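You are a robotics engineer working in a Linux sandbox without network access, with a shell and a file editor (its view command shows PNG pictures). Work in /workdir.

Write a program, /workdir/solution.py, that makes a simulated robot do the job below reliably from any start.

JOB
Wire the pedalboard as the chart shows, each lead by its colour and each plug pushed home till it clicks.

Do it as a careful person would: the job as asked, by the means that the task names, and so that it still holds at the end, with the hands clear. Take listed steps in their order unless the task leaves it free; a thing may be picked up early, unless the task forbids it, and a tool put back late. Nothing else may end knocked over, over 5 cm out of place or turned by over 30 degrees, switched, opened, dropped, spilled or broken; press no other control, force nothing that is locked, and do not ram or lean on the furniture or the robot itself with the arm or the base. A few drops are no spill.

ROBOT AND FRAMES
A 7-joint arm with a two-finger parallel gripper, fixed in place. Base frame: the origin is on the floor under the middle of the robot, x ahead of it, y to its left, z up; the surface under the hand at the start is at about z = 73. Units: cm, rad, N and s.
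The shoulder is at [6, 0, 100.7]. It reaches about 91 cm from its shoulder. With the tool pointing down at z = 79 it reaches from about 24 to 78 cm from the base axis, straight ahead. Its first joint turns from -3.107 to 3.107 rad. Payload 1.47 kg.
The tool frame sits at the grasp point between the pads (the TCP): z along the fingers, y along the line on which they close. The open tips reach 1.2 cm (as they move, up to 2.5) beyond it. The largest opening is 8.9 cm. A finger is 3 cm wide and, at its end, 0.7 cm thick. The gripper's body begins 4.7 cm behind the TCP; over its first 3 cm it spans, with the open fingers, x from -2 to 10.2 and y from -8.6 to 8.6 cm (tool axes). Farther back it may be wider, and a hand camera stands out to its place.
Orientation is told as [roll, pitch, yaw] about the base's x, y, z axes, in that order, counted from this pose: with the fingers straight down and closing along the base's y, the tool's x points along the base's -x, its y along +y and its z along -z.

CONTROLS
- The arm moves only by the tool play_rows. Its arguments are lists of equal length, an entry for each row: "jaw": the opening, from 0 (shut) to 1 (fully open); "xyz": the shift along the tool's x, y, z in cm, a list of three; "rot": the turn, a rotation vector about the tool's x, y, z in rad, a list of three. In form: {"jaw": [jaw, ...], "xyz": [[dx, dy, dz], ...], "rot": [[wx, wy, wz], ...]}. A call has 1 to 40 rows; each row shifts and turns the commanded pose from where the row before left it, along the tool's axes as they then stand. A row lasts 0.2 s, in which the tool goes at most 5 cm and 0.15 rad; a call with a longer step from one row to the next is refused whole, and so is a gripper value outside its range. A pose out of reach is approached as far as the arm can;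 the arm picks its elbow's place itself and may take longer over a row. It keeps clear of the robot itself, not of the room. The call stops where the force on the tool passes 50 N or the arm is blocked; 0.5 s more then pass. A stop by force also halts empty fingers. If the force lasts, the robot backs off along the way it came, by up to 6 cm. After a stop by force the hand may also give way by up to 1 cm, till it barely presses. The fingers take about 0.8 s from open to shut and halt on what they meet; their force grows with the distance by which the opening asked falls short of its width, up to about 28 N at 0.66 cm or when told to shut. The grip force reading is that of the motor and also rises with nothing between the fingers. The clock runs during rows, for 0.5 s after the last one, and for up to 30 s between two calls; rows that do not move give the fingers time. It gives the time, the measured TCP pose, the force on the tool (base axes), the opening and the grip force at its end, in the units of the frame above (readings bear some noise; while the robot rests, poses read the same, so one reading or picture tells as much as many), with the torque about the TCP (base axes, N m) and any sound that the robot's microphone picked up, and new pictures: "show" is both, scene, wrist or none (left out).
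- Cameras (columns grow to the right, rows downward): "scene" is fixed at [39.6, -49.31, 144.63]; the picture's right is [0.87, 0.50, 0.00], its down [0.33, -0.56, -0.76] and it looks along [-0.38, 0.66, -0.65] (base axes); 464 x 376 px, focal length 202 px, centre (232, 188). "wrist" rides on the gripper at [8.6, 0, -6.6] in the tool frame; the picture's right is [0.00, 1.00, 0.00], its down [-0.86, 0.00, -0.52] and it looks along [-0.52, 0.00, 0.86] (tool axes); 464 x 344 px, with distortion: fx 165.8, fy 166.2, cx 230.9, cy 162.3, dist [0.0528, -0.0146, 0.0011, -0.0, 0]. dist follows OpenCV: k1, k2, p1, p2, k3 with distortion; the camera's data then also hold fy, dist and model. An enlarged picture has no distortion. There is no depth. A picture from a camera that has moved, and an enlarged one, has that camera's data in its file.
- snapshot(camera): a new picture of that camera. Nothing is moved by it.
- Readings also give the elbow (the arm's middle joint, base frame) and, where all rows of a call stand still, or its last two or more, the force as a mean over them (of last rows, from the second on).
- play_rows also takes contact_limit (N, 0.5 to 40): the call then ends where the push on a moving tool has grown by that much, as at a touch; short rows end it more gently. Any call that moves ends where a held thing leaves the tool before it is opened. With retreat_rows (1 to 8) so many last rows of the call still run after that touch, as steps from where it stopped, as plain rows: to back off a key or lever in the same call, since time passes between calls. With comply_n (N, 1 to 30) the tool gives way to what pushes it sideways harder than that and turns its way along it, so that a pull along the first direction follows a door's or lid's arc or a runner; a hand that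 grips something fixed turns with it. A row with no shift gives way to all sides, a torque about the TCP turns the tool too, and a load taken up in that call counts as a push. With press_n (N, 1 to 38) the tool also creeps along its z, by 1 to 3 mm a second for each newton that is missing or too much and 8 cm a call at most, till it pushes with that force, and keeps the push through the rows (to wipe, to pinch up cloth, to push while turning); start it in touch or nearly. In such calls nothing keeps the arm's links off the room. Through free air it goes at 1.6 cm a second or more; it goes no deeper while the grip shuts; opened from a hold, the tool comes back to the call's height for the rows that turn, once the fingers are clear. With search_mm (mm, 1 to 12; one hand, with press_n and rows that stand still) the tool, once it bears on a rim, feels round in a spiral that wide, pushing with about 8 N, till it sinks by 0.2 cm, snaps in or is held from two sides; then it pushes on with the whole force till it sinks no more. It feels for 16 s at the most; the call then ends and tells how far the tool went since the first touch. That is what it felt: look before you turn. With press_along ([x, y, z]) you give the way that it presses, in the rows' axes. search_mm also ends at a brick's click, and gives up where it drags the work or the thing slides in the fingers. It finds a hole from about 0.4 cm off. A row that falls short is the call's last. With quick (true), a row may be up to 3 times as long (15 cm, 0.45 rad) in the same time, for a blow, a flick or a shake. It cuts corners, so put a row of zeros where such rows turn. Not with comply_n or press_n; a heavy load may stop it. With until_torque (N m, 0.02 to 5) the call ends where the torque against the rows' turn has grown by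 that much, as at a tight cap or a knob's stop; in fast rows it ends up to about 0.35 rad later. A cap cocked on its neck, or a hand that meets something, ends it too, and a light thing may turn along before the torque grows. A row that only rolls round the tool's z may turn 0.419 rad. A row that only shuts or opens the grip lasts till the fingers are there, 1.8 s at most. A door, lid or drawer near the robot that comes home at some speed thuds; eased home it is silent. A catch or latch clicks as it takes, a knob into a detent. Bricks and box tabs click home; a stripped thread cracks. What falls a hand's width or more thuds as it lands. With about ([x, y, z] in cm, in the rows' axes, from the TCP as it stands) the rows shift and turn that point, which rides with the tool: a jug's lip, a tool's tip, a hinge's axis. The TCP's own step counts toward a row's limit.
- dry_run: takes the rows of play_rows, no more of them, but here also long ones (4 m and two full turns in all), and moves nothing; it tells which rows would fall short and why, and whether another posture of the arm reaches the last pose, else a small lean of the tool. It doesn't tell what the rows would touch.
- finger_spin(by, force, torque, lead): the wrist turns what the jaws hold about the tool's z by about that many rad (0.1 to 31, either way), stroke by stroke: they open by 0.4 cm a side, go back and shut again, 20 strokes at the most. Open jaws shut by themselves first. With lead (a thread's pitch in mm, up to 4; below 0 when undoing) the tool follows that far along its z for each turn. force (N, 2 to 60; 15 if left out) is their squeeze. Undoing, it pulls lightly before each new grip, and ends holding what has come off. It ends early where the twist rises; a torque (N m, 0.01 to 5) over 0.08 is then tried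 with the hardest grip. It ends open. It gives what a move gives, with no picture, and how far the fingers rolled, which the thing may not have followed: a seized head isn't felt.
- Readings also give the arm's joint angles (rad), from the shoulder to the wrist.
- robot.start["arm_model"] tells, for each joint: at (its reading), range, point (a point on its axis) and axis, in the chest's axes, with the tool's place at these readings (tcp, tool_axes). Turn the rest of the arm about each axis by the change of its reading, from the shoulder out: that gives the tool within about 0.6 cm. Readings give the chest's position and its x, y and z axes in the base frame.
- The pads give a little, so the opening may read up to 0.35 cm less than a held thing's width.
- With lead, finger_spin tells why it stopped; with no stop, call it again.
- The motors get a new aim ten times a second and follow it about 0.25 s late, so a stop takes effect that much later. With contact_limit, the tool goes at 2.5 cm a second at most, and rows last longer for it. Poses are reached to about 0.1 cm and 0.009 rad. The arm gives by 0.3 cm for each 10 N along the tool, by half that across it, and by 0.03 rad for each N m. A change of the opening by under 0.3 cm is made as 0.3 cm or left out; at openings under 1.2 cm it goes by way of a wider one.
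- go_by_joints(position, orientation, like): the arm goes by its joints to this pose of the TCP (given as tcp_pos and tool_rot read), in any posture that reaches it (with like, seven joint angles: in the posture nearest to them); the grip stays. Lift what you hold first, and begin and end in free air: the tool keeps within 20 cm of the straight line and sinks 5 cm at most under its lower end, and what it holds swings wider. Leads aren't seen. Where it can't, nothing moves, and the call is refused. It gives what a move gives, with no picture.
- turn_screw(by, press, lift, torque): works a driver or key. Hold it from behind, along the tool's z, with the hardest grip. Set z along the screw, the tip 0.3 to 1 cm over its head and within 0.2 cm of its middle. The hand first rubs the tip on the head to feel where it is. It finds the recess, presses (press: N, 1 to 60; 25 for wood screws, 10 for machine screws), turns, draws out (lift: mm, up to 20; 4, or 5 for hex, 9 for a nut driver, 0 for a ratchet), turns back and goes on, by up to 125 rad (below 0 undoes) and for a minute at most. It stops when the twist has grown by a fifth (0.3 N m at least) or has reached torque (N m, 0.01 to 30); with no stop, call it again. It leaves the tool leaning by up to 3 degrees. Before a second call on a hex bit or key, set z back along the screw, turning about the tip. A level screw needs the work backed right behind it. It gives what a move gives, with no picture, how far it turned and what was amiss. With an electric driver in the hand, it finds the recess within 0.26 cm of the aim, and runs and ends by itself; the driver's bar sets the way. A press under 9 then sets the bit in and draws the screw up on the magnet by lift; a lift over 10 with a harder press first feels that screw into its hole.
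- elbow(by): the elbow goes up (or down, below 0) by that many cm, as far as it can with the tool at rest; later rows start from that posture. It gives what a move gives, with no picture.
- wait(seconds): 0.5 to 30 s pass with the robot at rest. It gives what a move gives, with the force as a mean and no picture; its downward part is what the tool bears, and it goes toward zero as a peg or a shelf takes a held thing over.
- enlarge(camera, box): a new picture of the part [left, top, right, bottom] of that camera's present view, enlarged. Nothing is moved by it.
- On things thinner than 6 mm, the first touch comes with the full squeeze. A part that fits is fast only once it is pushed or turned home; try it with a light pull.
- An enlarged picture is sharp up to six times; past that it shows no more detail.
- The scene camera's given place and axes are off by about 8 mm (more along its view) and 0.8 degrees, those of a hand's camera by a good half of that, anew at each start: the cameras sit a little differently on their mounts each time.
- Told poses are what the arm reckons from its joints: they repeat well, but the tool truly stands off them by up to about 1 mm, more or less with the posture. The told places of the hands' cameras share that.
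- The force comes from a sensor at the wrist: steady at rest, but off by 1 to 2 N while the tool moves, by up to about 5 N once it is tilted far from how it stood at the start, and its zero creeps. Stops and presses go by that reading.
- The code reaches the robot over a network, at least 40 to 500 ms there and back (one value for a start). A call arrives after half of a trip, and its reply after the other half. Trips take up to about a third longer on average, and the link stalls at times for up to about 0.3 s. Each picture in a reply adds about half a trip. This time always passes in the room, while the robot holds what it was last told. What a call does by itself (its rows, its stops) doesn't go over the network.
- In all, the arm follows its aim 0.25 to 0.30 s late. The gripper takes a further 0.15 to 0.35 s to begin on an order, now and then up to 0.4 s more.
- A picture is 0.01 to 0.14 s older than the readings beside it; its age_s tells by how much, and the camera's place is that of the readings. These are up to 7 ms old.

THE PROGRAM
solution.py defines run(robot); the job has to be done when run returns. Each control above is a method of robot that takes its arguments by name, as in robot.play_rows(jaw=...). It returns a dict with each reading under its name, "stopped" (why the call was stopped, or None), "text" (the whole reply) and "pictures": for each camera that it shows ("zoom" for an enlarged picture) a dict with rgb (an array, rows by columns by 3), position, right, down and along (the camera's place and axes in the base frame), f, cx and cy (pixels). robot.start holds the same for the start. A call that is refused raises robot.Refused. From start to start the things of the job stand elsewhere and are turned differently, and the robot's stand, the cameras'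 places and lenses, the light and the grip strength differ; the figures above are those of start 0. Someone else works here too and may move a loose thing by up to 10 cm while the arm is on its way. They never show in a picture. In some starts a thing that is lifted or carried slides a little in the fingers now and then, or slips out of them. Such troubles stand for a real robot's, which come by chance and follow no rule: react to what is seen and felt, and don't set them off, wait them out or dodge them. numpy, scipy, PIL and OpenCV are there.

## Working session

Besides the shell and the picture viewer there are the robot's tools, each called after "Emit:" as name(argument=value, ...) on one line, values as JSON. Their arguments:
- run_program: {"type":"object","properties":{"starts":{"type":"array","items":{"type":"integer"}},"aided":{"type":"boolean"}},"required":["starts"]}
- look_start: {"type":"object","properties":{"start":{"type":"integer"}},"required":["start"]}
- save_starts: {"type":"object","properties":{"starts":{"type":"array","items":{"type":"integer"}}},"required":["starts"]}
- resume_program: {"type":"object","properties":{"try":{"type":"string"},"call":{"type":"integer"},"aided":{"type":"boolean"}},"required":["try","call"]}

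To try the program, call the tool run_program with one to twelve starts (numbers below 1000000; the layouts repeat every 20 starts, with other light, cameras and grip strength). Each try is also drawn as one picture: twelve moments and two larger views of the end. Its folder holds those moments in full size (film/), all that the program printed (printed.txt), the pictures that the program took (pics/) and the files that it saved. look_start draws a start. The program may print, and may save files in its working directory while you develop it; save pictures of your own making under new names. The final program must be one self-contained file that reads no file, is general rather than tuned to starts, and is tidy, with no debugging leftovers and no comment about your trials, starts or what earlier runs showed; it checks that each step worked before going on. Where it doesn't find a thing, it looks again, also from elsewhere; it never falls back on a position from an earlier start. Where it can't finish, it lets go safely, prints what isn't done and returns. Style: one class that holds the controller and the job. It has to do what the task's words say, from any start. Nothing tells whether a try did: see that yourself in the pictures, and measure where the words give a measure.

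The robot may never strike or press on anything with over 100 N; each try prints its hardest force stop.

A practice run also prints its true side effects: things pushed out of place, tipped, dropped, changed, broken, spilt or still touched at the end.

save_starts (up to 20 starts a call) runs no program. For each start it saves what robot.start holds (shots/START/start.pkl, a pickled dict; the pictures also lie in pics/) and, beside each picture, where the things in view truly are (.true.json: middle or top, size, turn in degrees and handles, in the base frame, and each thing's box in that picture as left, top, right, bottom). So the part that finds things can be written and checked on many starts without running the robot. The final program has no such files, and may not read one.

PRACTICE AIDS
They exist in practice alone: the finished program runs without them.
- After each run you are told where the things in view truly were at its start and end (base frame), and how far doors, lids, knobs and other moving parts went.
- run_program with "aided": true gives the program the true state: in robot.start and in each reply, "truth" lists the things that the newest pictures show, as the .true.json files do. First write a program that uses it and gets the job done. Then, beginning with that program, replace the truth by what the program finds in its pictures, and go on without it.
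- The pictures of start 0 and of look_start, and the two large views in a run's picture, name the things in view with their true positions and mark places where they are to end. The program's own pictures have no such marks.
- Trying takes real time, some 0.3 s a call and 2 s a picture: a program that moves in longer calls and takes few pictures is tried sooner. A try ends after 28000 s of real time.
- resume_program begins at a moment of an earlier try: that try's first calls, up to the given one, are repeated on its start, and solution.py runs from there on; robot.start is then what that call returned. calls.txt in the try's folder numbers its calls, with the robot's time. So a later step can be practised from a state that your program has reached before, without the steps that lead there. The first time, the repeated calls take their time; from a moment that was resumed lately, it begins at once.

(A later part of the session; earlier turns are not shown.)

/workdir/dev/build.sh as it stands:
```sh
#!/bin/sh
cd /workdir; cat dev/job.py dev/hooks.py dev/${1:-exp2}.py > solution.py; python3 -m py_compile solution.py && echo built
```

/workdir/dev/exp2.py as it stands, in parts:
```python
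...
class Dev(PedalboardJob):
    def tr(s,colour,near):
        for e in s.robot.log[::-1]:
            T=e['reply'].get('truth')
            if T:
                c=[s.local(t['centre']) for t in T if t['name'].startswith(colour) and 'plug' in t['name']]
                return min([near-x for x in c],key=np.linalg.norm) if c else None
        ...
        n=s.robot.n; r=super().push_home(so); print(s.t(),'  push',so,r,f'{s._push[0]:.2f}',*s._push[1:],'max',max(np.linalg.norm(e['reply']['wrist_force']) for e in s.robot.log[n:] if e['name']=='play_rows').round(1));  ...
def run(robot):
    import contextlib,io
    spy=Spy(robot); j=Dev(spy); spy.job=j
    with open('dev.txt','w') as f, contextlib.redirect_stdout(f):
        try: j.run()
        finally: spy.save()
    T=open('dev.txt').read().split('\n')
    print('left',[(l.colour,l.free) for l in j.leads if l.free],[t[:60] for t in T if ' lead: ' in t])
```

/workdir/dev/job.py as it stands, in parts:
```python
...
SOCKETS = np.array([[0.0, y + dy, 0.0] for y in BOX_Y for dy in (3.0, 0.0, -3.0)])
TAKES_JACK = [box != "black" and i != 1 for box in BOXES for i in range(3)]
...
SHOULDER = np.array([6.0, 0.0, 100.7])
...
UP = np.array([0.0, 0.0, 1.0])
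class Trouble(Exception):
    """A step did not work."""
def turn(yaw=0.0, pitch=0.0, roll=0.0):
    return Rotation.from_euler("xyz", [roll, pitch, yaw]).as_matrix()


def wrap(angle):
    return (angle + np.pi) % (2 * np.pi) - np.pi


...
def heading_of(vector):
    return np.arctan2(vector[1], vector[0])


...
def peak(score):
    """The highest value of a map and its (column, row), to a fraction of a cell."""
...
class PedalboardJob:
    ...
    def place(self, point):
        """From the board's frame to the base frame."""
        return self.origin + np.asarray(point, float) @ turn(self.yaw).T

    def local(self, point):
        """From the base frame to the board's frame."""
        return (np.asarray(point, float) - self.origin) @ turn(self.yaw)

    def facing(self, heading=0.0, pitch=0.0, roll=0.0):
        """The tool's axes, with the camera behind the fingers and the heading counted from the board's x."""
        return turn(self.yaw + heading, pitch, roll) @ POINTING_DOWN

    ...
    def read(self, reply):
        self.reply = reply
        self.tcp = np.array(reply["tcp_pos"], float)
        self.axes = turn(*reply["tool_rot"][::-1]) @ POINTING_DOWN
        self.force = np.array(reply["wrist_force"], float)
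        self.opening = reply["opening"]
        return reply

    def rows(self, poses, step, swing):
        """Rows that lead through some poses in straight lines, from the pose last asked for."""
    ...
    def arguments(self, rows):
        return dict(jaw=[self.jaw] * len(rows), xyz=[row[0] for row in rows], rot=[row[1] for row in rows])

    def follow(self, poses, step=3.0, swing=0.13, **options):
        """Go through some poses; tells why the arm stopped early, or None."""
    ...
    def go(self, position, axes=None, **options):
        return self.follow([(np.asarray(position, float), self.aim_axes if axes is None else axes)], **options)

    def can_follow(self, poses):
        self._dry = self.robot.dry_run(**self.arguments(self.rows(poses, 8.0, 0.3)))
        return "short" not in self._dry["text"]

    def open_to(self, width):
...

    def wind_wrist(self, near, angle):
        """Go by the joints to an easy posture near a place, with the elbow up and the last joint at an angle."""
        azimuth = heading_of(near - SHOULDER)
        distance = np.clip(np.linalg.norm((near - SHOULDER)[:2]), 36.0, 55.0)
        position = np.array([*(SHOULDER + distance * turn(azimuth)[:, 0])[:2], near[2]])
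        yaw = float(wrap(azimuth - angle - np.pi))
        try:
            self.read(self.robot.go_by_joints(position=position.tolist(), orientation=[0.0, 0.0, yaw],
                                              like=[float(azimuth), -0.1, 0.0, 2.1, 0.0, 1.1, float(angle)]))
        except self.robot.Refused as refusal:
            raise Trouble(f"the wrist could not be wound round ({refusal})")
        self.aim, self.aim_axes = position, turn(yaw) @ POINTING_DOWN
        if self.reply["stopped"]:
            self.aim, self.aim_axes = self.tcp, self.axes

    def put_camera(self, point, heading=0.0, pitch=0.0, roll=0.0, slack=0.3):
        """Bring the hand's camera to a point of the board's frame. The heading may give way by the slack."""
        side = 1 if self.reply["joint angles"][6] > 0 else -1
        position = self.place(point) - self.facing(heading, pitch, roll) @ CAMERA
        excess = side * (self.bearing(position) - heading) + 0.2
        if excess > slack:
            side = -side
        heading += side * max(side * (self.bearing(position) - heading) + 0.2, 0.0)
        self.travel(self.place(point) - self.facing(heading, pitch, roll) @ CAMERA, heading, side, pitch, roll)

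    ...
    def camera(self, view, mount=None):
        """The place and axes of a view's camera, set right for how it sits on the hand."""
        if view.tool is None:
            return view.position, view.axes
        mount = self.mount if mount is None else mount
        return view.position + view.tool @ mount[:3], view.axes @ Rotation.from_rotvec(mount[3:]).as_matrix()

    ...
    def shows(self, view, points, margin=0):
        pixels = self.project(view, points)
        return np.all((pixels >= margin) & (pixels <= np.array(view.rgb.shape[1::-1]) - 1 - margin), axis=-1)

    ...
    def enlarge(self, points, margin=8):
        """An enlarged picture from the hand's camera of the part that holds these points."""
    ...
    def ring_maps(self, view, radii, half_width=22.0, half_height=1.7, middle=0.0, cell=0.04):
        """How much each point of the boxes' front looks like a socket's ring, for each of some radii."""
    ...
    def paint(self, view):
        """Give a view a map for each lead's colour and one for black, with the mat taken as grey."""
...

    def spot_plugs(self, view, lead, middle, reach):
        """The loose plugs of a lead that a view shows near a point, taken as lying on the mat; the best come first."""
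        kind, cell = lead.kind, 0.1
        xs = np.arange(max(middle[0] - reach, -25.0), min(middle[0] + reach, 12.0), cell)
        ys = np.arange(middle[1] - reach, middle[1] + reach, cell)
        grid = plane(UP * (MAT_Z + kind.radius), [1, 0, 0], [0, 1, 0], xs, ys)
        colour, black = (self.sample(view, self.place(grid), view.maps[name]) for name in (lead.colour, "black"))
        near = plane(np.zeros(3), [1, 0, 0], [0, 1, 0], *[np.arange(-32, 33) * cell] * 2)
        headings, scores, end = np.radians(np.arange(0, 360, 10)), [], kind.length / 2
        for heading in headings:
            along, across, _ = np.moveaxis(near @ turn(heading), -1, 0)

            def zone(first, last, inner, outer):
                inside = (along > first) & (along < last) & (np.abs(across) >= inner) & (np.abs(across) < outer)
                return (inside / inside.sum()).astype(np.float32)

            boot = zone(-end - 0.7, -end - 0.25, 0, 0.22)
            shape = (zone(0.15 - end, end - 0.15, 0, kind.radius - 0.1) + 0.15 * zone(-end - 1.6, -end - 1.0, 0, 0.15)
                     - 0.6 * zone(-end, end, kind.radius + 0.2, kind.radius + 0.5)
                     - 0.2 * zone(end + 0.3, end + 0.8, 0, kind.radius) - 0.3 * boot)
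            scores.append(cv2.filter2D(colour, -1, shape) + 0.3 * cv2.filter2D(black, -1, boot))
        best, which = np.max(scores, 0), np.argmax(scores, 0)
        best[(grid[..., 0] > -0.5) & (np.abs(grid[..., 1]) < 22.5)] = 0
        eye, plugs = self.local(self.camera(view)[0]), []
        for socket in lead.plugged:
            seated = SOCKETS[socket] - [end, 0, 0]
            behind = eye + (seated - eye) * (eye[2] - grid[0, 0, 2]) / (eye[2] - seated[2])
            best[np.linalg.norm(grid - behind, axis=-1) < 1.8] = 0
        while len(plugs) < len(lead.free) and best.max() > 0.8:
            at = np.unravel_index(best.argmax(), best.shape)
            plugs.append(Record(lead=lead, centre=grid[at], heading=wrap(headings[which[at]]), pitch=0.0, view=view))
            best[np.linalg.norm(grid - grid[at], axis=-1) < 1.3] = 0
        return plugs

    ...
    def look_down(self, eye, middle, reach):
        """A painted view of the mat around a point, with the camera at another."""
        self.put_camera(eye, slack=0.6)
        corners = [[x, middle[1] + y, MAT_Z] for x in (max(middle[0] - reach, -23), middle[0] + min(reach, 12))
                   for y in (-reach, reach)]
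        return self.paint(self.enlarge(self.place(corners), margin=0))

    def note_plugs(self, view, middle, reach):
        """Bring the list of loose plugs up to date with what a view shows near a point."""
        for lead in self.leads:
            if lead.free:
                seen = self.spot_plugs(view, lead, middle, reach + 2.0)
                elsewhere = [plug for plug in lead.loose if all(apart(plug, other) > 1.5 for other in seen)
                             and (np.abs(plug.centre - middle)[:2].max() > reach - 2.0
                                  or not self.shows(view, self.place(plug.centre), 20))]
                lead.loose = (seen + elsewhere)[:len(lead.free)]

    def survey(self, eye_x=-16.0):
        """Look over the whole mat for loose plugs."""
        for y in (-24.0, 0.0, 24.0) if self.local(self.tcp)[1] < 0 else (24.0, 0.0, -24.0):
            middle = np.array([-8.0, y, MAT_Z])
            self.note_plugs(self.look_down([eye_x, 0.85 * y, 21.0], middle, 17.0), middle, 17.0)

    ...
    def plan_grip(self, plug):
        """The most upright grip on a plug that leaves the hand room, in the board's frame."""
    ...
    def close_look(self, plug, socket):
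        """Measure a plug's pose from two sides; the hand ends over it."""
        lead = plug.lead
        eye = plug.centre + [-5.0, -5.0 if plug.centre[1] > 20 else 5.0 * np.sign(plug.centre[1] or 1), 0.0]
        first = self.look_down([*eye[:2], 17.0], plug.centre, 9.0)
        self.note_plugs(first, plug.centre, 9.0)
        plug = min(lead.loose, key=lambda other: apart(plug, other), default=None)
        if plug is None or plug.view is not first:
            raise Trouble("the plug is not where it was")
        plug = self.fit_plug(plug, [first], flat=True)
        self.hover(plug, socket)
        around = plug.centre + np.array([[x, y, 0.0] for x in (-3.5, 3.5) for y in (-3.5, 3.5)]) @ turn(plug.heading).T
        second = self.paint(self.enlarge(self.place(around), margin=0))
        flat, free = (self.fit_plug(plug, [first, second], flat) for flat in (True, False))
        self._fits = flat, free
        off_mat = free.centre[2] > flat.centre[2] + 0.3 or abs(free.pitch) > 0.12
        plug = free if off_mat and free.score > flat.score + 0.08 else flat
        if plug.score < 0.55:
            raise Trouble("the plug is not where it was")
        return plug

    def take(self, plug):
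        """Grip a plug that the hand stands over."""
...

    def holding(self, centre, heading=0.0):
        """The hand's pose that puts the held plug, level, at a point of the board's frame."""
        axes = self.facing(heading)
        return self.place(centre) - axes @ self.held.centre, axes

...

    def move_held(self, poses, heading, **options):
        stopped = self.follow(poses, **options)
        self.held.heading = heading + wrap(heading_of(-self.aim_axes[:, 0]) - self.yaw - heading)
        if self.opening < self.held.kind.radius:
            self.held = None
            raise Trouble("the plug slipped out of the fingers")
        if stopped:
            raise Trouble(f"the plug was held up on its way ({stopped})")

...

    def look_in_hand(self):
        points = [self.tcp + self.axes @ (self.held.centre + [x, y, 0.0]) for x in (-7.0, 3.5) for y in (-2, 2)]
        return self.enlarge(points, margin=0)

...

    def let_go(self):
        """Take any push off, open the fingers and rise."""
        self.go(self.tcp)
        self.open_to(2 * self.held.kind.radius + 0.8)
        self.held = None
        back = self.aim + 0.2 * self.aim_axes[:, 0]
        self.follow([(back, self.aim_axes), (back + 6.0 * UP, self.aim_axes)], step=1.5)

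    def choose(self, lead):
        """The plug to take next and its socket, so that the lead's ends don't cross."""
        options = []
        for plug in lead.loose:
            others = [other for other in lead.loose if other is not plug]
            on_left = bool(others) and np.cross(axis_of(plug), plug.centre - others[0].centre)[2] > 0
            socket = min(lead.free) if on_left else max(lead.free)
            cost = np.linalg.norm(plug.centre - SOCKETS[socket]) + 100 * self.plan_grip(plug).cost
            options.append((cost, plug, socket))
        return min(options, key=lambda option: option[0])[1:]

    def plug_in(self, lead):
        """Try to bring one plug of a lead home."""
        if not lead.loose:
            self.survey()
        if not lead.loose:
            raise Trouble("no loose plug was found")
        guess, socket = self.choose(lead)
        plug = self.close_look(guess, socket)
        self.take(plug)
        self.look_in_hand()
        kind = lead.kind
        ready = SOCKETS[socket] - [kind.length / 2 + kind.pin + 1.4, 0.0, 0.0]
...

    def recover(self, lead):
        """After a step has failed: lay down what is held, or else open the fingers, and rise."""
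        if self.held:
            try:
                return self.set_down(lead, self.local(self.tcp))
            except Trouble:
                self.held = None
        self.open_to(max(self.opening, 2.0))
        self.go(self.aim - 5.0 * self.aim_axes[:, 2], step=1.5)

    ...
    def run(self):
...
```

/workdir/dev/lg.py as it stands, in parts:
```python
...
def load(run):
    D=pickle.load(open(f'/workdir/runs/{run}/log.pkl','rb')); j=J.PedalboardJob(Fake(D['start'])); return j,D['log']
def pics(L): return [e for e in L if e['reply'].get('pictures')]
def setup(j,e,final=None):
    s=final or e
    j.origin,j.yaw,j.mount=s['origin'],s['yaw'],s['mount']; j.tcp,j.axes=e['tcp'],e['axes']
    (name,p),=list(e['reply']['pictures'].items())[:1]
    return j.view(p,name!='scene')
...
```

View /workdir/dev/a.png

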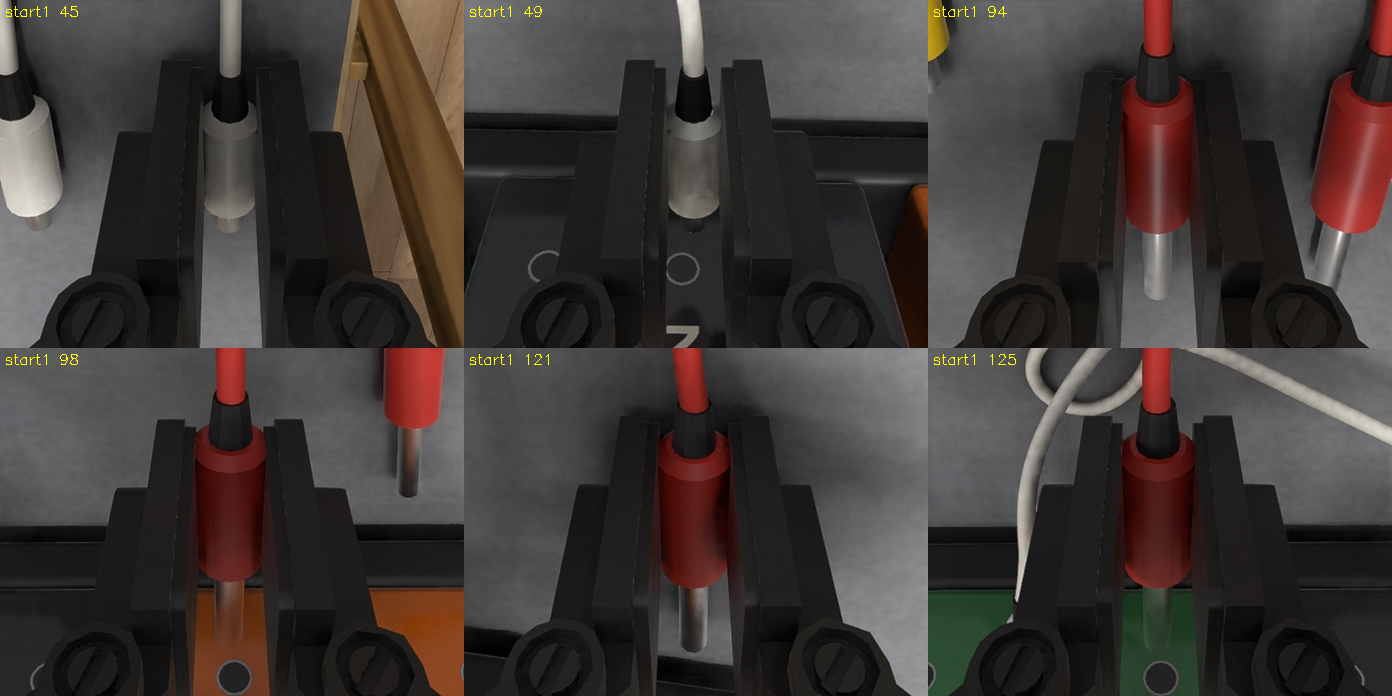

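```bash
cd /workdir/dev && cp job.py job_v1.py && python3 - <<'E'
s=open('job.py').read()
def rep(a,b,n=1):
    global s
    assert s.count(a)==n,(s.count(a),a)
    s=s.replace(a,b)
def between(a,b,new):
    global s
    i=s.index(a); k=s.index(b,i); s=s[:i]+new+s[k:]

rep('''        self._dry = self.robot.dry_run(**self.arguments(self.rows(poses, 8.0, 0.3)))
        return "short" not in self._dry["text"]
''','''        return "short" not in self.robot.dry_run(**self.arguments(self.rows(poses, 8.0, 0.35)))["text"]
''')
between('    def wind_wrist','    def put_camera','''    def wind_wrist(self, near, angle):
        """Go by the joints to an easy posture near a place, with the elbow up and the last joint at an angle."""
        azimuth = heading_of(near - SHOULDER)
        distance = np.clip(np.linalg.norm((near - SHOULDER)[:2]), 36.0, 55.0)
        yaw = float(wrap(azimuth - angle - np.pi))
        for rise in (0.0, 4.0, 10.0, 16.0):
            position = np.array([*(SHOULDER + distance * turn(azimuth)[:, 0])[:2], near[2] + rise])
            if rise:
                self.go([*self.aim[:2], max(self.aim[2], position[2])])
            try:
                self.read(self.robot.go_by_joints(position=position.tolist(), orientation=[0.0, 0.0, yaw],
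                                                  like=[float(azimuth), -0.1, 0.0, 2.1, 0.0, 1.1, float(angle)]))
            except self.robot.Refused:
                continue
            self.aim, self.aim_axes = self.tcp, self.axes
            return
        raise Trouble("the wrist could not be wound round")

''')
# whole-plug sightings only
rep('''    def spot_plugs(self, view, lead, middle, reach):''','''    def in_full_view(self, view, points):
        """Whether a view would show the whole of a plug that lies at these points of the board's frame."""
        return np.all([self.shows(view, self.place(points + [x, y, 0.0])) for x in (-2.4, 2.4) for y in (-2.4, 2.4)], 0)

    def spot_plugs(self, view, lead, middle, reach):''')
rep('''        xs = np.arange(max(middle[0] - reach, -25.0), min(middle[0] + reach, 12.0), cell)
        ys = np.arange(middle[1] - reach, middle[1] + reach, cell)
''','''        xs = np.arange(max(middle[0] - reach - 3.0, -27.0), min(middle[0] + reach + 3.0, 15.0), cell)
        ys = np.arange(middle[1] - reach - 3.0, middle[1] + reach + 3.0, cell)
''')
rep('''        best[(grid[..., 0] > -0.5) & (np.abs(grid[..., 1]) < 22.5)] = 0
''','''        best[(grid[..., 0] > -0.5) & (np.abs(grid[..., 1]) < 22.5)] = 0
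        usable = self.in_full_view(view, grid) & (np.abs(grid - middle)[..., :2].max(-1) < reach)
''')
rep('''            plugs.append(Record(lead=lead, centre=grid[at], heading=wrap(headings[which[at]]), pitch=0.0, view=view))
''','''            if usable[at]:
                plugs.append(Record(lead=lead, centre=grid[at], heading=wrap(headings[which[at]]), pitch=0.0, view=view))
''')
rep('''(max(middle[0] - reach, -23), middle[0] + min(reach, 12))''','''(max(middle[0] - reach, -25), middle[0] + min(reach, 12))''')
rep('''                seen = self.spot_plugs(view, lead, middle, reach + 2.0)
''','''                seen = self.spot_plugs(view, lead, middle, reach)
''')
rep('''                             and (np.abs(plug.centre - middle)[:2].max() > reach - 2.0
                                  or not self.shows(view, self.place(plug.centre), 20))]''','''                             and (np.abs(plug.centre - middle)[:2].max() > reach - 0.5
                                  or not self.in_full_view(view, plug.centre))]''')
rep('''self.look_down([*eye[:2], 17.0], plug.centre, 9.0)
        self.note_plugs(first, plug.centre, 9.0)''','''self.look_down([*eye[:2], 17.0], plug.centre, 9.0)
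        self.note_plugs(first, plug.centre, 12.0)''')
between('    def holding(self','    def move_held','''    def holding(self, centre, heading=0.0, roll=0.0):
        """The hand's pose that puts the held plug, level, at a point of the board's frame."""
        axes = self.facing(heading, roll=roll)
        return self.place(centre) - axes @ self.held.centre, axes

    def way_over(self, centre, heading, height):
        """Poses that lift the held plug clear of the plugged ones and bring it over a place, at a height."""
        held, forward = self.held, turn(self.yaw)[:, 0]
        tip = self.local(self.aim + self.aim_axes @ (held.centre - [held.kind.length / 2 + held.kind.pin, 0, 0]))
        raised = self.aim - self.aim_axes[:, 2] * (0.8 if tip[2] < -2 else 0.0)
        back = raised + forward * (min(-4.5 - tip[0], 0.0) if abs(tip[1]) < 23 and tip[2] < -2 else 0.0)
        over, _ = self.holding([*centre[:2], height], heading)
        lifted = np.array([*(back - self.aim_axes[:, 2])[:2], over[2]])
        return [(place, self.aim_axes) for place in (raised, back, lifted)] + [
            (lifted + part * (over - lifted), self.facing(held.heading + part * (heading - held.heading)))
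            for part in (0.25, 0.5, 0.75, 1.0)]

''')
between('    def look_in_hand','    def let_go','''    def carry_to(self, socket):
        """Bring the held plug in line with its socket, a little short of it; gives the hand's roll about the plug.

        Near the end of the wrist's range a roll helps it; failing that, the hand turns the long way round.
        """
        kind, side = self.held.kind, np.sign(self.reply["joint angles"][6])
        ready = SOCKETS[socket] - [kind.length / 2 + kind.pin + 1.4, 0.0, 0.0]
        for heading, roll in ((0.0, 0.0), (0.0, 0.15 * side), (0.0, 0.3 * side), (2 * np.pi * side, 0.0)):
            way = self.way_over(ready - [2.6, 0.0, 0.0], heading, 3.0)
            way[-1] = self.holding(ready + [-2.6, 0.0, 3.0], 0.0, roll)
            way.append(self.holding(ready + 3.0 * UP, 0.0, roll))
            if self.can_follow(way + [self.holding(point, 0.04 * -side, roll) for point in (ready, SOCKETS[socket])]):
                self.move_held(way, 0.0, step=1.5, swing=0.12)
                self.move_held([self.holding(ready, 0.0, roll)], 0.0, step=0.5, contact_limit=8.0)
                return roll
        raise Trouble("the arm cannot bring the plug to its socket")

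    # ------------------------------------------------------------------ plugging in

    def sight_socket(self, socket):
        """Look past the held plug at its socket's ring, and follow the little that the board creeps."""
        points = [self.tcp + self.axes @ self.held.centre + turn(self.yaw) @ [-3.0, y, 0.0] for y in (-2.0, 2.0)]
        view = self.enlarge(points + list(self.place(SOCKETS[socket] + [[0.0, y, 1.8] for y in (-2.0, 2.0)])), margin=0)
        rings = self.ring_maps(view, (0.41 if TAKES_JACK[socket] else 0.36,), 1.3, 1.3, SOCKETS[socket, 1], 0.03)
        score, at = peak(rings.maps[0])
        eye, ring = self.local(self.camera(view)[0]), np.array([0.0, *(rings.corner + rings.cell * at)])
        crept = eye + (ring - eye) * eye[2] / (eye[2] - ring[2]) - SOCKETS[socket]
        self._ring = score, crept
        if score < 0.5:
            raise Trouble("the socket is not where it was")
        self.origin = self.place(crept)

    def push_home(self, socket, roll):
        """Push the held plug straight into its socket; tells whether it clicked."""
        kind, forward = self.held.kind, turn(self.yaw)[:, 0]
        home, axes = self.holding(SOCKETS[socket] - [kind.length / 2, 0.0, 0.0], 0.0, roll)
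        shift = np.zeros(3)
        for gap in (0.8, 0.3):
            lag = self.aim - self.tcp
            shift = 0.5 * (shift + lag - (lag @ forward) * forward)
            self.go(home + shift - (kind.pin + gap) * forward, axes, step=0.3)
        rest = self.force
        for depth in (*np.arange(0.45 - kind.pin, -0.6, 0.7), -0.5, -0.1, *np.arange(0.2, 1.4, 0.25)):
            self.go(home + shift + depth * forward, step=0.2)
            push, reached = (rest - self.force) @ forward, (self.tcp - home) @ forward
            self._push = depth, (self.tcp - home) @ turn(self.yaw), (self.force - rest) @ turn(self.yaw)
            if self.reply.get("heard") == "snap":
                return True
            if push > (6.0 if reached < 0.22 - kind.pin else 24.0):
                break
        self.go(home - (kind.pin + 1.4) * forward, axes, step=0.5)
        return False

''')
between('    def choose','    def recover','''    def choose(self, lead):
        """The plug to take next, the one that leaves the hand most room, and the free socket nearest to it."""
        plug = min(lead.loose, key=lambda plug: 100 * self.plan_grip(plug).cost + plug.centre[0])
        return plug, min(lead.free, key=lambda socket: abs(SOCKETS[socket, 1] - plug.centre[1]))

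    def plug_in(self, lead):
        """Try to bring one plug of a lead home."""
        if not lead.loose:
            self.survey()
        if not lead.loose:
            raise Trouble("no loose plug was found")
        guess, socket = self.choose(lead)
        self.take(self.close_look(guess, socket))
        roll = self.carry_to(socket)
        self.sight_socket(socket)
        if not self.push_home(socket, roll):
            raise Trouble("the plug did not click")
        self.let_go()
        lead.free.remove(socket)
        lead.plugged.append(socket)

''')
rep('''        self.follow([(back, self.aim_axes), (back + 6.0 * UP, self.aim_axes)], step=1.5)''','''        self.follow([(back, self.aim_axes), (back - 6.0 * self.aim_axes[:, 2], self.aim_axes)], step=1.5)''')
open('job.py','w').write(s)

s=open('exp2.py').read()
between('    def can_follow','def run(robot)','''    def carry_to(s,so):
        n=s.robot.n; h=s.held.heading; r=super().carry_to(so)
        k=s.held.kind; c=s.local(s.tcp+s.axes@(s.held.centre-[(k.pin-.8)/2,0,0])); s._c=c
        dry=sum(e['name']=='dry_run' for e in s.robot.log[n:])
        print(s.t(),'  carry',so,'roll',r,'dry',dry,'open',s.opening,'q',np.round(s.reply['joint angles'],1)[[0,2,6]]); return r
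    def set_down(s,l,n): print(s.t(),'  set down',n); return super().set_down(l,n)
    def sight_socket(s,so):
        s._note={'held':s.held.centre.copy(),'colour':s.held.colour}; o=s.origin.copy()
        try: return super().sight_socket(so)
        finally:
            s._note={}; o,s.origin=s.origin,o; e=s.tr(s.held.colour,s._c); s.origin=o
            print(s.t(),f'  ring {s._ring[0]:.2f}',s._ring[1],'in-hand err',e)
    def push_home(s,so,roll):
        n=s.robot.n; r=super().push_home(so,roll); print(s.t(),'  push',so,r,f'{s._push[0]:.2f}',*s._push[1:],'max',max(np.linalg.norm(e['reply']['wrist_force']) for e in s.robot.log[n:] if e['name']=='play_rows').round(1)); return r
''')
open('exp2.py','w').write(s)
E
./build.sh && cat t5.py && cat > t11.py <<'E'
from lg import *
np.set_printoptions(precision=1,suppress=True,linewidth=200)
import time
for r in sys.argv[1:]:
    j,L=load(r); P=[e for e in pics(L) if 'survey' in e['stack']][:3]
    j.leads=[J.Record(colour=c,kind=J.JACK if c in('red','blue') else J.POWER,free=[0,1],plugged=[],loose=[]) for c in ('red','blue','white','yellow','purple')]
    t=time.time()
    for e in P:
        v=j.paint(setup(j,e)); y=j.local(j.camera(v)[0])[1]/.85; y=24*round(y/24)
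        j.note_plugs(v,np.array([-8,y,J.MAT_Z]),17.)
    print(r,round(time.time()-t,1),' '.join(f"{l.colour[0]}{p.centre[:2].round(1)}h{p.heading:.1f}" for l in j.leads for p in l.loose))
E
python3 t11.py 010_start0 010_start1 010_start2 010_start7 010_start8 010_start11
```

```text
built
from lg import *
import glob,os,time
np.set_printoptions(precision=2,suppress=True,linewidth=200)
runs=sorted(os.path.basename(r) for r in glob.glob('/workdir/runs/007_*') if '18' not in r)
ims=[]
for r in runs:
    j,L=load(r); P=pics(L)
    v=setup(j,[e for e in P if e['note'].get('tag')=='chart'][0])
    w=j.chart_wiring(v); print(r,w)
    leads=[J.Record(colour=c,kind=J.JACK if J.TAKES_JACK[e[0]] else J.POWER,free=e,plugged=[],loose=[]) for c,e in w.items()]
    E=[e for e in P if e['note'].get('tag')=='over']
    out=[]
    for e,y in zip(E,(18,-18)):
        v=j.paint(setup(j,e))
        if len(ims)<12: ims+=[bgr(v.maps['white']),bgr(v.maps['black'])]
        for l in leads:
            t=time.time()
            for p in j.spot_plugs(v,l,[-8,y],22):
                f=j.fit_plug(p,[v],True)
                T=[j.local(t['centre']) for t in e['reply']['truth'] if t['name'].startswith(l.colour) and 'plug' in t['name']] if e['reply'].get('truth') else []
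                mid=f.centre+J.turn(f.heading)[:,0]*(l.kind.pin-0.8)/2
                d=min([mid-t for t in T],key=np.linalg.norm) if T else mid
                out.append(f"{l.colour[0]} {p.score:.2f} {f.score:.2f} h{f.heading:.2f} {d[:2]}")
    print('   ',' | '.join(out))
mont(ims,'a.png',4,0.8)
010_start0 13.7 r[-9.3 19. ]h-1.6 r[-5.5 19.1]h-1.6 b[ -5.4 -20.1]h1.6 b[ -9.2 -20.1]h1.6 w[-13.5   7.4]h1.6 w[-17.3   7.4]h1.6 y[-17.3  22.7]h-1.6 y[-13.5  22.7]h-1.6 p[-13.5 -19.7]h1.6 p[-17.3 -19.7]h1.6
010_start1 12.3 r[-5.5 19.1]h-1.6 r[-9.3 19.1]h-1.6 b[ -5.4 -20.2]h1.6 b[ -9.2 -20.2]h1.6 w[-17.3   7.4]h1.6 w[-13.5   7.4]h1.6 y[-13.5  22.7]h-1.6 y[-17.3  22.7]h-1.6 p[-13.4 -19.7]h1.6 p[-17.2 -19.7]h1.6
010_start2 13.3 r[-5.4 19.1]h-1.6 r[-9.3 19.1]h-1.6 b[ -5.5 -20.2]h1.6 b[ -9.3 -20.2]h1.6 w[-13.4   7.1]h1.6 w[-17.3   7.4]h1.6 y[-13.4  22.7]h-1.6 y[-17.2  22.7]h-1.6 p[-13.5 -19.8]h1.6 p[-17.3 -19.8]h1.6
010_start7 12.8 r[-5.5 19.1]h-1.6 r[-9.3 19.1]h-1.6 b[ -5.5 -20.1]h1.6 b[ -9.3 -20.2]h1.6 w[-13.5   7.1]h1.6 w[-17.3   7.2]h1.6 y[-13.5  22.7]h-1.6 y[-17.3  22.7]h-1.6 p[-17.3 -19.7]h1.6 p[-13.5 -19.8]h1.6
010_start8 13.7 r[-5.5 19.1]h-1.6 r[-9.3 19.1]h-1.6 b[ -9.3 -20.2]h1.6 b[ -5.4 -20.1]h1.6 w[-13.4   7.2]h1.6 w[-17.3   7.4]h1.6 y[-13.5  22.7]h-1.6 y[-17.2  22.7]h-1.6 p[-13.4 -19.6]h1.6 p[-17.2 -19.7]h1.6
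010_start11 14.3 r[-5.5 19.1]h-1.6 r[-9.3 19.1]h-1.6 b[ -5.4 -20.1]h1.6 b[ -9.2 -20.1]h1.6 w[-13.5   7.4]h1.6 w[-17.3   7.4]h1.6 y[-13.5  22.7]h-1.6 y[-17.3  22.7]h-1.6 p[-17.2 -19.7]h1.6 p[-13.4 -19.7]h1.6
```

Emit:
run_program(starts=[20,22,23,24,27,30], aided=true)

```text
start 20: the program ran to its end; ended at 756 s after 391 calls; force stops 0; side effects: none; picture: runs/011_start20/film.png
truly, at the start (base frame, cm): red patch lead middle [20.8, 53.2, 74.3]; red jack plug middle [27.6, 43.8, 74.7], turned 125.0 degrees; red jack plug middle [30.3, 46.4, 74.7], turned 134.0 degrees; blue patch lead middle [62.3, 12.0, 74.3]; blue jack plug middle [53.8, 17.7, 74.7], turned 134.0 degrees; blue jack plug middle [56.5, 20.4, 74.7], turned 153.0 degrees; yellow power lead middle [13.5, 49.1, 74.2]; yellow power plug middle [18.7, 41.3, 74.5], turned 143.0 degrees; yellow power plug middle [21.3, 44.0, 74.5], turned 139.0 degrees; white power lead middle [37.5, 25.3, 74.2]; white power plug middle [29.5, 30.6, 74.5], turned 132.0 degrees; white power plug middle [32.2, 33.3, 74.5], turned 132.0 degrees; purple power lead middle [57.8, 5.2, 74.2]; purple power plug middle [48.6, 11.6, 74.5], turned 130.0 degrees; purple power plug middle [51.3, 14.3, 74.5], turned 139.0 degrees
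truly, at the end (base frame, cm): red patch lead middle [36.4, 34.3, 77.1]; red jack plug middle [37.5, 46.4, 78.8], turned 25.0 degrees; red jack plug middle [48.2, 35.7, 78.8], turned -44.0 degrees; blue patch lead middle [47.2, 23.7, 77.3]; blue jack plug middle [55.7, 28.3, 78.8], turned -145.0 degrees; blue jack plug middle [52.5, 31.5, 78.8], turned -45.0 degrees; yellow power lead middle [30.9, 39.7, 77.2]; yellow power plug middle [40.3, 42.8, 78.8], turned 135.0 degrees; yellow power plug middle [34.9, 48.1, 78.8], turned 0.0 degrees; white power lead middle [35.8, 34.4, 75.9]; white power plug middle [43.7, 37.8, 74.9], turned -20.0 degrees; white power plug middle [42.4, 40.7, 78.8], turned -144.0 degrees; purple power lead middle [45.4, 21.3, 76.0]; purple power plug middle [38.5, 33.7, 77.4], turned 63.0 degrees; purple power plug middle [57.5, 25.7, 78.7], turned -121.0 degrees; pedalboard middle [51.6, 42.4, 78.4], turned -45.0 degrees
left [('white', [7]), ('purple', [5])] ['white lead: the plug did not click', 'white lead: something is in the way of the fingers', 'white lead: the plug is not where it was', 'white lead: something is in the way of the fingers', 'white lead: something is in the way of the fingers', 'white lead: something is in the way of the fingers', 'purple lead: the plug did not click', 'purple lead: the plug was held up on its way (stopped in row', 'purple lead: something is in the way of the fingers', 'purple lead: the plug did not click', 'purple lead: the plug is not where it was', 'purple lead: the plug is not where it was']

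start 22: the program ran to its end; ended at 622 s after 379 calls; force stops 0; side effects: none; picture: runs/011_start22/film.png
truly, at the start (base frame, cm): red patch lead middle [10.4, 56.7, 74.3]; red jack plug middle [17.3, 47.3, 74.7], turned 126.0 degrees; red jack plug middle [19.9, 50.0, 74.7], turned 135.0 degrees; blue patch lead middle [52.2, 15.7, 74.3]; blue jack plug middle [43.7, 21.4, 74.7], turned 134.0 degrees; blue jack plug middle [46.3, 24.1, 74.7], turned 153.0 degrees; yellow power lead middle [3.1, 52.5, 74.2]; yellow power plug middle [8.4, 44.8, 74.5], turned 144.0 degrees; yellow power plug middle [11.0, 47.5, 74.5], turned 139.0 degrees; white power lead middle [27.3, 28.9, 74.2]; white power plug middle [19.3, 34.1, 74.5], turned 132.0 degrees; white power plug middle [21.9, 36.8, 74.5], turned 132.0 degrees; purple power lead middle [47.7, 8.9, 74.2]; purple power plug middle [38.5, 15.2, 74.5], turned 131.0 degrees; purple power plug middle [41.2, 17.9, 74.5], turned 139.0 degrees; pedalboard middle [41.3, 46.0, 78.4], turned -44.0 degrees
truly, at the end (base frame, cm): red patch lead middle [26.1, 37.9, 77.3]; red jack plug middle [27.1, 50.0, 78.8], turned 132.0 degrees; red jack plug middle [38.0, 39.4, 78.8], turned -45.0 degrees; blue patch lead middle [37.3, 27.6, 78.1]; blue jack plug middle [45.5, 32.0, 78.8], turned 157.0 degrees; blue jack plug middle [42.2, 35.2, 78.8], turned -71.0 degrees; yellow power lead middle [20.6, 43.3, 77.1]; yellow power plug middle [30.0, 46.4, 78.8], turned 135.0 degrees; yellow power plug middle [24.5, 51.7, 78.8], turned -43.0 degrees; white power lead middle [33.5, 35.5, 76.4]; white power plug middle [32.1, 44.3, 78.8], turned -177.0 degrees; white power plug middle [39.7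, 36.9, 78.8], turned -45.0 degrees; purple power lead middle [32.5, 19.8, 74.1]; purple power plug middle [42.3, 24.9, 74.5], turned -66.0 degrees; purple power plug middle [42.7, 23.6, 74.5], turned -48.0 degrees; pedalboard middle [41.3, 46.1, 78.4], turned -44.0 degrees
left [('purple', [5, 10])] ['red lead: the plug did not click', 'blue lead: the socket is not where it was', 'purple lead: the plug did not click', 'purple lead: the plug did not click', 'purple lead: something is in the way of the fingers', 'purple lead: something is in the way of the fingers', 'purple lead: something is in the way of the fingers', 'purple lead: something is in the way of the fingers', 'purple lead: something is in the way of the fingers']

start 23: the program ran to its end; ended at 540 s after 283 calls; force stops 0; side effects: none; picture: runs/011_start23/film.png
truly, at the start (base frame, cm): red patch lead middle [8.1, 66.3, 74.3]; red jack plug middle [15.0, 56.8, 74.7], turned 125.0 degrees; red jack plug middle [17.6, 59.5, 74.7], turned 134.0 degrees; blue patch lead middle [49.8, 25.2, 74.3]; blue jack plug middle [41.3, 30.8, 74.7], turned 134.0 degrees; blue jack plug middle [44.0, 33.5, 74.7], turned 153.0 degrees; yellow power lead middle [0.9, 62.2, 74.2]; yellow power plug middle [6.1, 54.4, 74.5], turned 143.0 degrees; white power lead middle [24.9, 38.4, 74.2]; purple power lead middle [45.2, 18.4, 74.2]; purple power plug middle [36.1, 24.7, 74.5], turned 130.0 degrees; purple power plug middle [38.8, 27.4, 74.5], turned 139.0 degrees
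truly, at the end (base frame, cm): red patch lead middle [23.9, 47.4, 77.0]; red jack plug middle [24.8, 59.5, 78.8], turned 70.0 degrees; red jack plug middle [35.6, 48.8, 78.8], turned -45.0 degrees; blue patch lead middle [34.3, 37.3, 77.5]; blue jack plug middle [43.2, 41.4, 78.8], turned 171.0 degrees; blue jack plug middle [39.9, 44.6, 78.8], turned -44.0 degrees; yellow power lead middle [18.3, 52.9, 77.0]; yellow power plug middle [27.7, 55.9, 78.8], turned 135.0 degrees; yellow power plug middle [22.3, 61.2, 78.8], turned -34.0 degrees; white power lead middle [30.8, 44.7, 76.7]; white power plug middle [29.8, 53.8, 78.8], turned -47.0 degrees; white power plug middle [37.3, 46.3, 78.8], turned -44.0 degrees; purple power lead middle [32.4, 39.3, 77.4]; purple power plug middle [44.9, 38.9, 78.8], turned -60.0 degrees; purple power plug middle [31.9, 51.7, 78.8], turned -44.0 degrees; pedalboard middle [39.0, 55.5, 78.4], turned -45.0 degrees
left [] []

start 24: the program ran to its end; ended at 577 s after 308 calls; force stops 0; side effects: none; picture: runs/011_start24/film.png
truly, at the start (base frame, cm): red patch lead middle [47.4, 38.8, 74.3]; red jack plug middle [45.5, 27.3, 74.7], turned 80.0 degrees; red jack plug middle [49.3, 27.3, 74.7], turned 89.0 degrees; blue patch lead middle [47.5, -19.7, 74.3]; blue jack plug middle [45.6, -9.7, 74.7], turned 89.0 degrees; blue jack plug middle [49.4, -9.7, 74.7], turned 108.0 degrees; yellow power lead middle [39.3, 41.0, 74.2]; yellow power plug middle [37.4, 31.9, 74.5], turned 98.0 degrees; yellow power plug middle [41.2, 31.9, 74.5], turned 94.0 degrees; white power lead middle [39.4, 7.2, 74.2]; white power plug middle [37.5, 16.6, 74.5], turned 87.0 degrees; white power plug middle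 [41.3, 16.6, 74.5], turned 87.0 degrees; purple power lead middle [39.5, -21.3, 74.2]; purple power plug middle [37.6, -10.4, 74.5], turned 85.0 degrees; purple power plug middle [41.4, -10.4, 74.5], turned 94.0 degrees; pedalboard middle [61.4, 9.3, 78.4], turned -90.0 degrees
truly, at the end (base frame, cm): red patch lead middle [45.1, 14.3, 77.2]; red jack plug middle [54.3, 22.2, 78.8], turned 60.0 degrees; red jack plug middle [54.4, 7.0, 78.8], turned -90.0 degrees; blue patch lead middle [45.2, -0.2, 77.4]; blue jack plug middle [54.4, -3.6, 78.8], turned 132.0 degrees; blue jack plug middle [54.3, 1.0, 78.8], turned -90.0 degrees; yellow power lead middle [48.5, 21.8, 82.3]; yellow power plug middle [53.7, 25.2, 78.8], turned 93.0 degrees; yellow power plug middle [53.7, 17.6, 78.8], turned 90.0 degrees; white power lead middle [48.3, 7.5, 76.5]; white power plug middle [53.8, 14.6, 78.8], turned 170.0 degrees; white power plug middle [53.8, 4.0, 78.8], turned -90.0 degrees; purple power lead middle [45.3, 2.6, 77.4]; purple power plug middle [53.8, -6.6, 78.8], turned -117.0 degrees; purple power plug middle [53.8, 11.6, 78.8], turned -89.0 degrees; pedalboard middle [61.5, 9.3, 78.4], turned -90.0 degrees
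left [] ['yellow lead: the plug did not click']

start 27: the program ran to its end; ended at 528 s after 326 calls; force stops 0; side effects: none; picture: runs/011_start27/film.png
truly, at the start (base frame, cm): red patch lead middle [16.4, 72.2, 74.3]; red jack plug middle [23.1, 62.7, 74.7], turned 118.0 degrees; red jack plug middle [25.8, 65.4, 74.7], turned 134.0 degrees; blue patch lead middle [57.7, 30.9, 74.3]; blue jack plug middle [49.3, 36.6, 74.7], turned 127.0 degrees; blue jack plug middle [52.0, 39.2, 74.7], turned 169.0 degrees; yellow power plug middle [14.2, 60.3, 74.5], turned 140.0 degrees; yellow power plug middle [16.9, 63.0, 74.5], turned 141.0 degrees; white power lead middle [33.0, 44.3, 74.2]; white power plug middle [25.0, 49.6, 74.5], turned 129.0 degrees; white power plug middle [27.7, 52.2, 74.5], turned 134.0 degrees; purple power lead middle [53.2, 24.1, 74.2]; purple power plug middle [44.1, 30.5, 74.5], turned 135.0 degrees; purple power plug middle [46.8, 33.1, 74.5], turned 135.0 degrees; pedalboard middle [47.1, 61.2, 78.4], turned -45.0 degrees
truly, at the end (base frame, cm): red patch lead middle [31.9, 53.3, 77.4]; red jack plug middle [33.0, 65.4, 78.8], turned 98.0 degrees; red jack plug middle [43.7, 54.6, 78.8], turned 91.0 degrees; blue patch lead middle [42.4, 43.0, 77.5]; blue jack plug middle [51.2, 47.2, 78.8], turned -75.0 degrees; blue jack plug middle [48.0, 50.4, 78.8], turned -45.0 degrees; yellow power lead middle [27.5, 58.5, 77.4]; yellow power plug middle [30.4, 67.1, 78.8], turned -18.0 degrees; yellow power plug middle [35.8, 61.7, 78.8], turned -46.0 degrees; white power lead middle [39.3, 51.0, 76.1]; white power plug middle [37.9, 59.6, 78.8], turned -77.0 degrees; white power plug middle [45.4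, 52.1, 78.8], turned -45.0 degrees; purple power lead middle [40.4, 45.1, 77.5]; purple power plug middle [52.9, 44.6, 78.8], turned -41.0 degrees; purple power plug middle [40.1, 57.5, 78.8], turned -44.0 degrees; pedalboard middle [47.1, 61.3, 78.4], turned -45.0 degrees
left [] ['red lead: the plug did not click', 'blue lead: the plug did not click']

start 30: the program ran to its end; ended at 453 s after 276 calls; force stops 0; side effects: none; picture: runs/011_start30/film.png
truly, at the start (base frame, cm): red patch lead middle [12.8, 54.5, 74.3]; red jack plug middle [19.6, 45.0, 74.7], turned 118.0 degrees; red jack plug middle [22.3, 47.7, 74.7], turned 134.0 degrees; blue patch lead middle [54.2, 13.2, 74.3]; blue jack plug middle [45.8, 18.9, 74.7], turned 127.0 degrees; blue jack plug middle [48.4, 21.6, 74.7], turned 169.0 degrees; yellow power lead middle [5.5, 50.4, 74.2]; yellow power plug middle [10.7, 42.7, 74.5], turned 140.0 degrees; yellow power plug middle [13.3, 45.3, 74.5], turned 141.0 degrees; white power lead middle [29.4, 26.6, 74.2]; white power plug middle [21.4, 31.9, 74.5], turned 129.0 degrees; white power plug middle [24.1, 34.6, 74.5], turned 134.0 degrees; purple power lead middle [49.6, 6.4, 74.2]
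truly, at the end (base frame, cm): red patch lead middle [28.5, 35.6, 77.1]; red jack plug middle [29.4, 47.6, 78.8], turned 56.0 degrees; red jack plug middle [40.2, 37.0, 78.8], turned -45.0 degrees; blue patch lead middle [38.8, 25.4, 77.5]; blue jack plug middle [47.6, 29.4, 78.8], turned -99.0 degrees; blue jack plug middle [44.5, 32.7, 78.8], turned -45.0 degrees; yellow power lead middle [22.8, 41.1, 77.1]; yellow power plug middle [32.3, 44.0, 78.8], turned 135.0 degrees; yellow power plug middle [26.9, 49.4, 78.8], turned -21.0 degrees; white power lead middle [35.6, 33.1, 76.5]; white power plug middle [34.4, 41.9, 78.8], turned -96.0 degrees; white power plug middle [41.9, 34.4, 78.8], turned -45.0 degrees; purple power lead middle [36.8, 27.4, 77.4]; purple power plug middle [49.4, 26.9, 78.8], turned -82.0 degrees; purple power plug middle [36.5, 39.8, 78.8], turned -44.0 degrees; pedalboard middle [43.6, 43.6, 78.4], turned -45.0 degrees
left [] []
```

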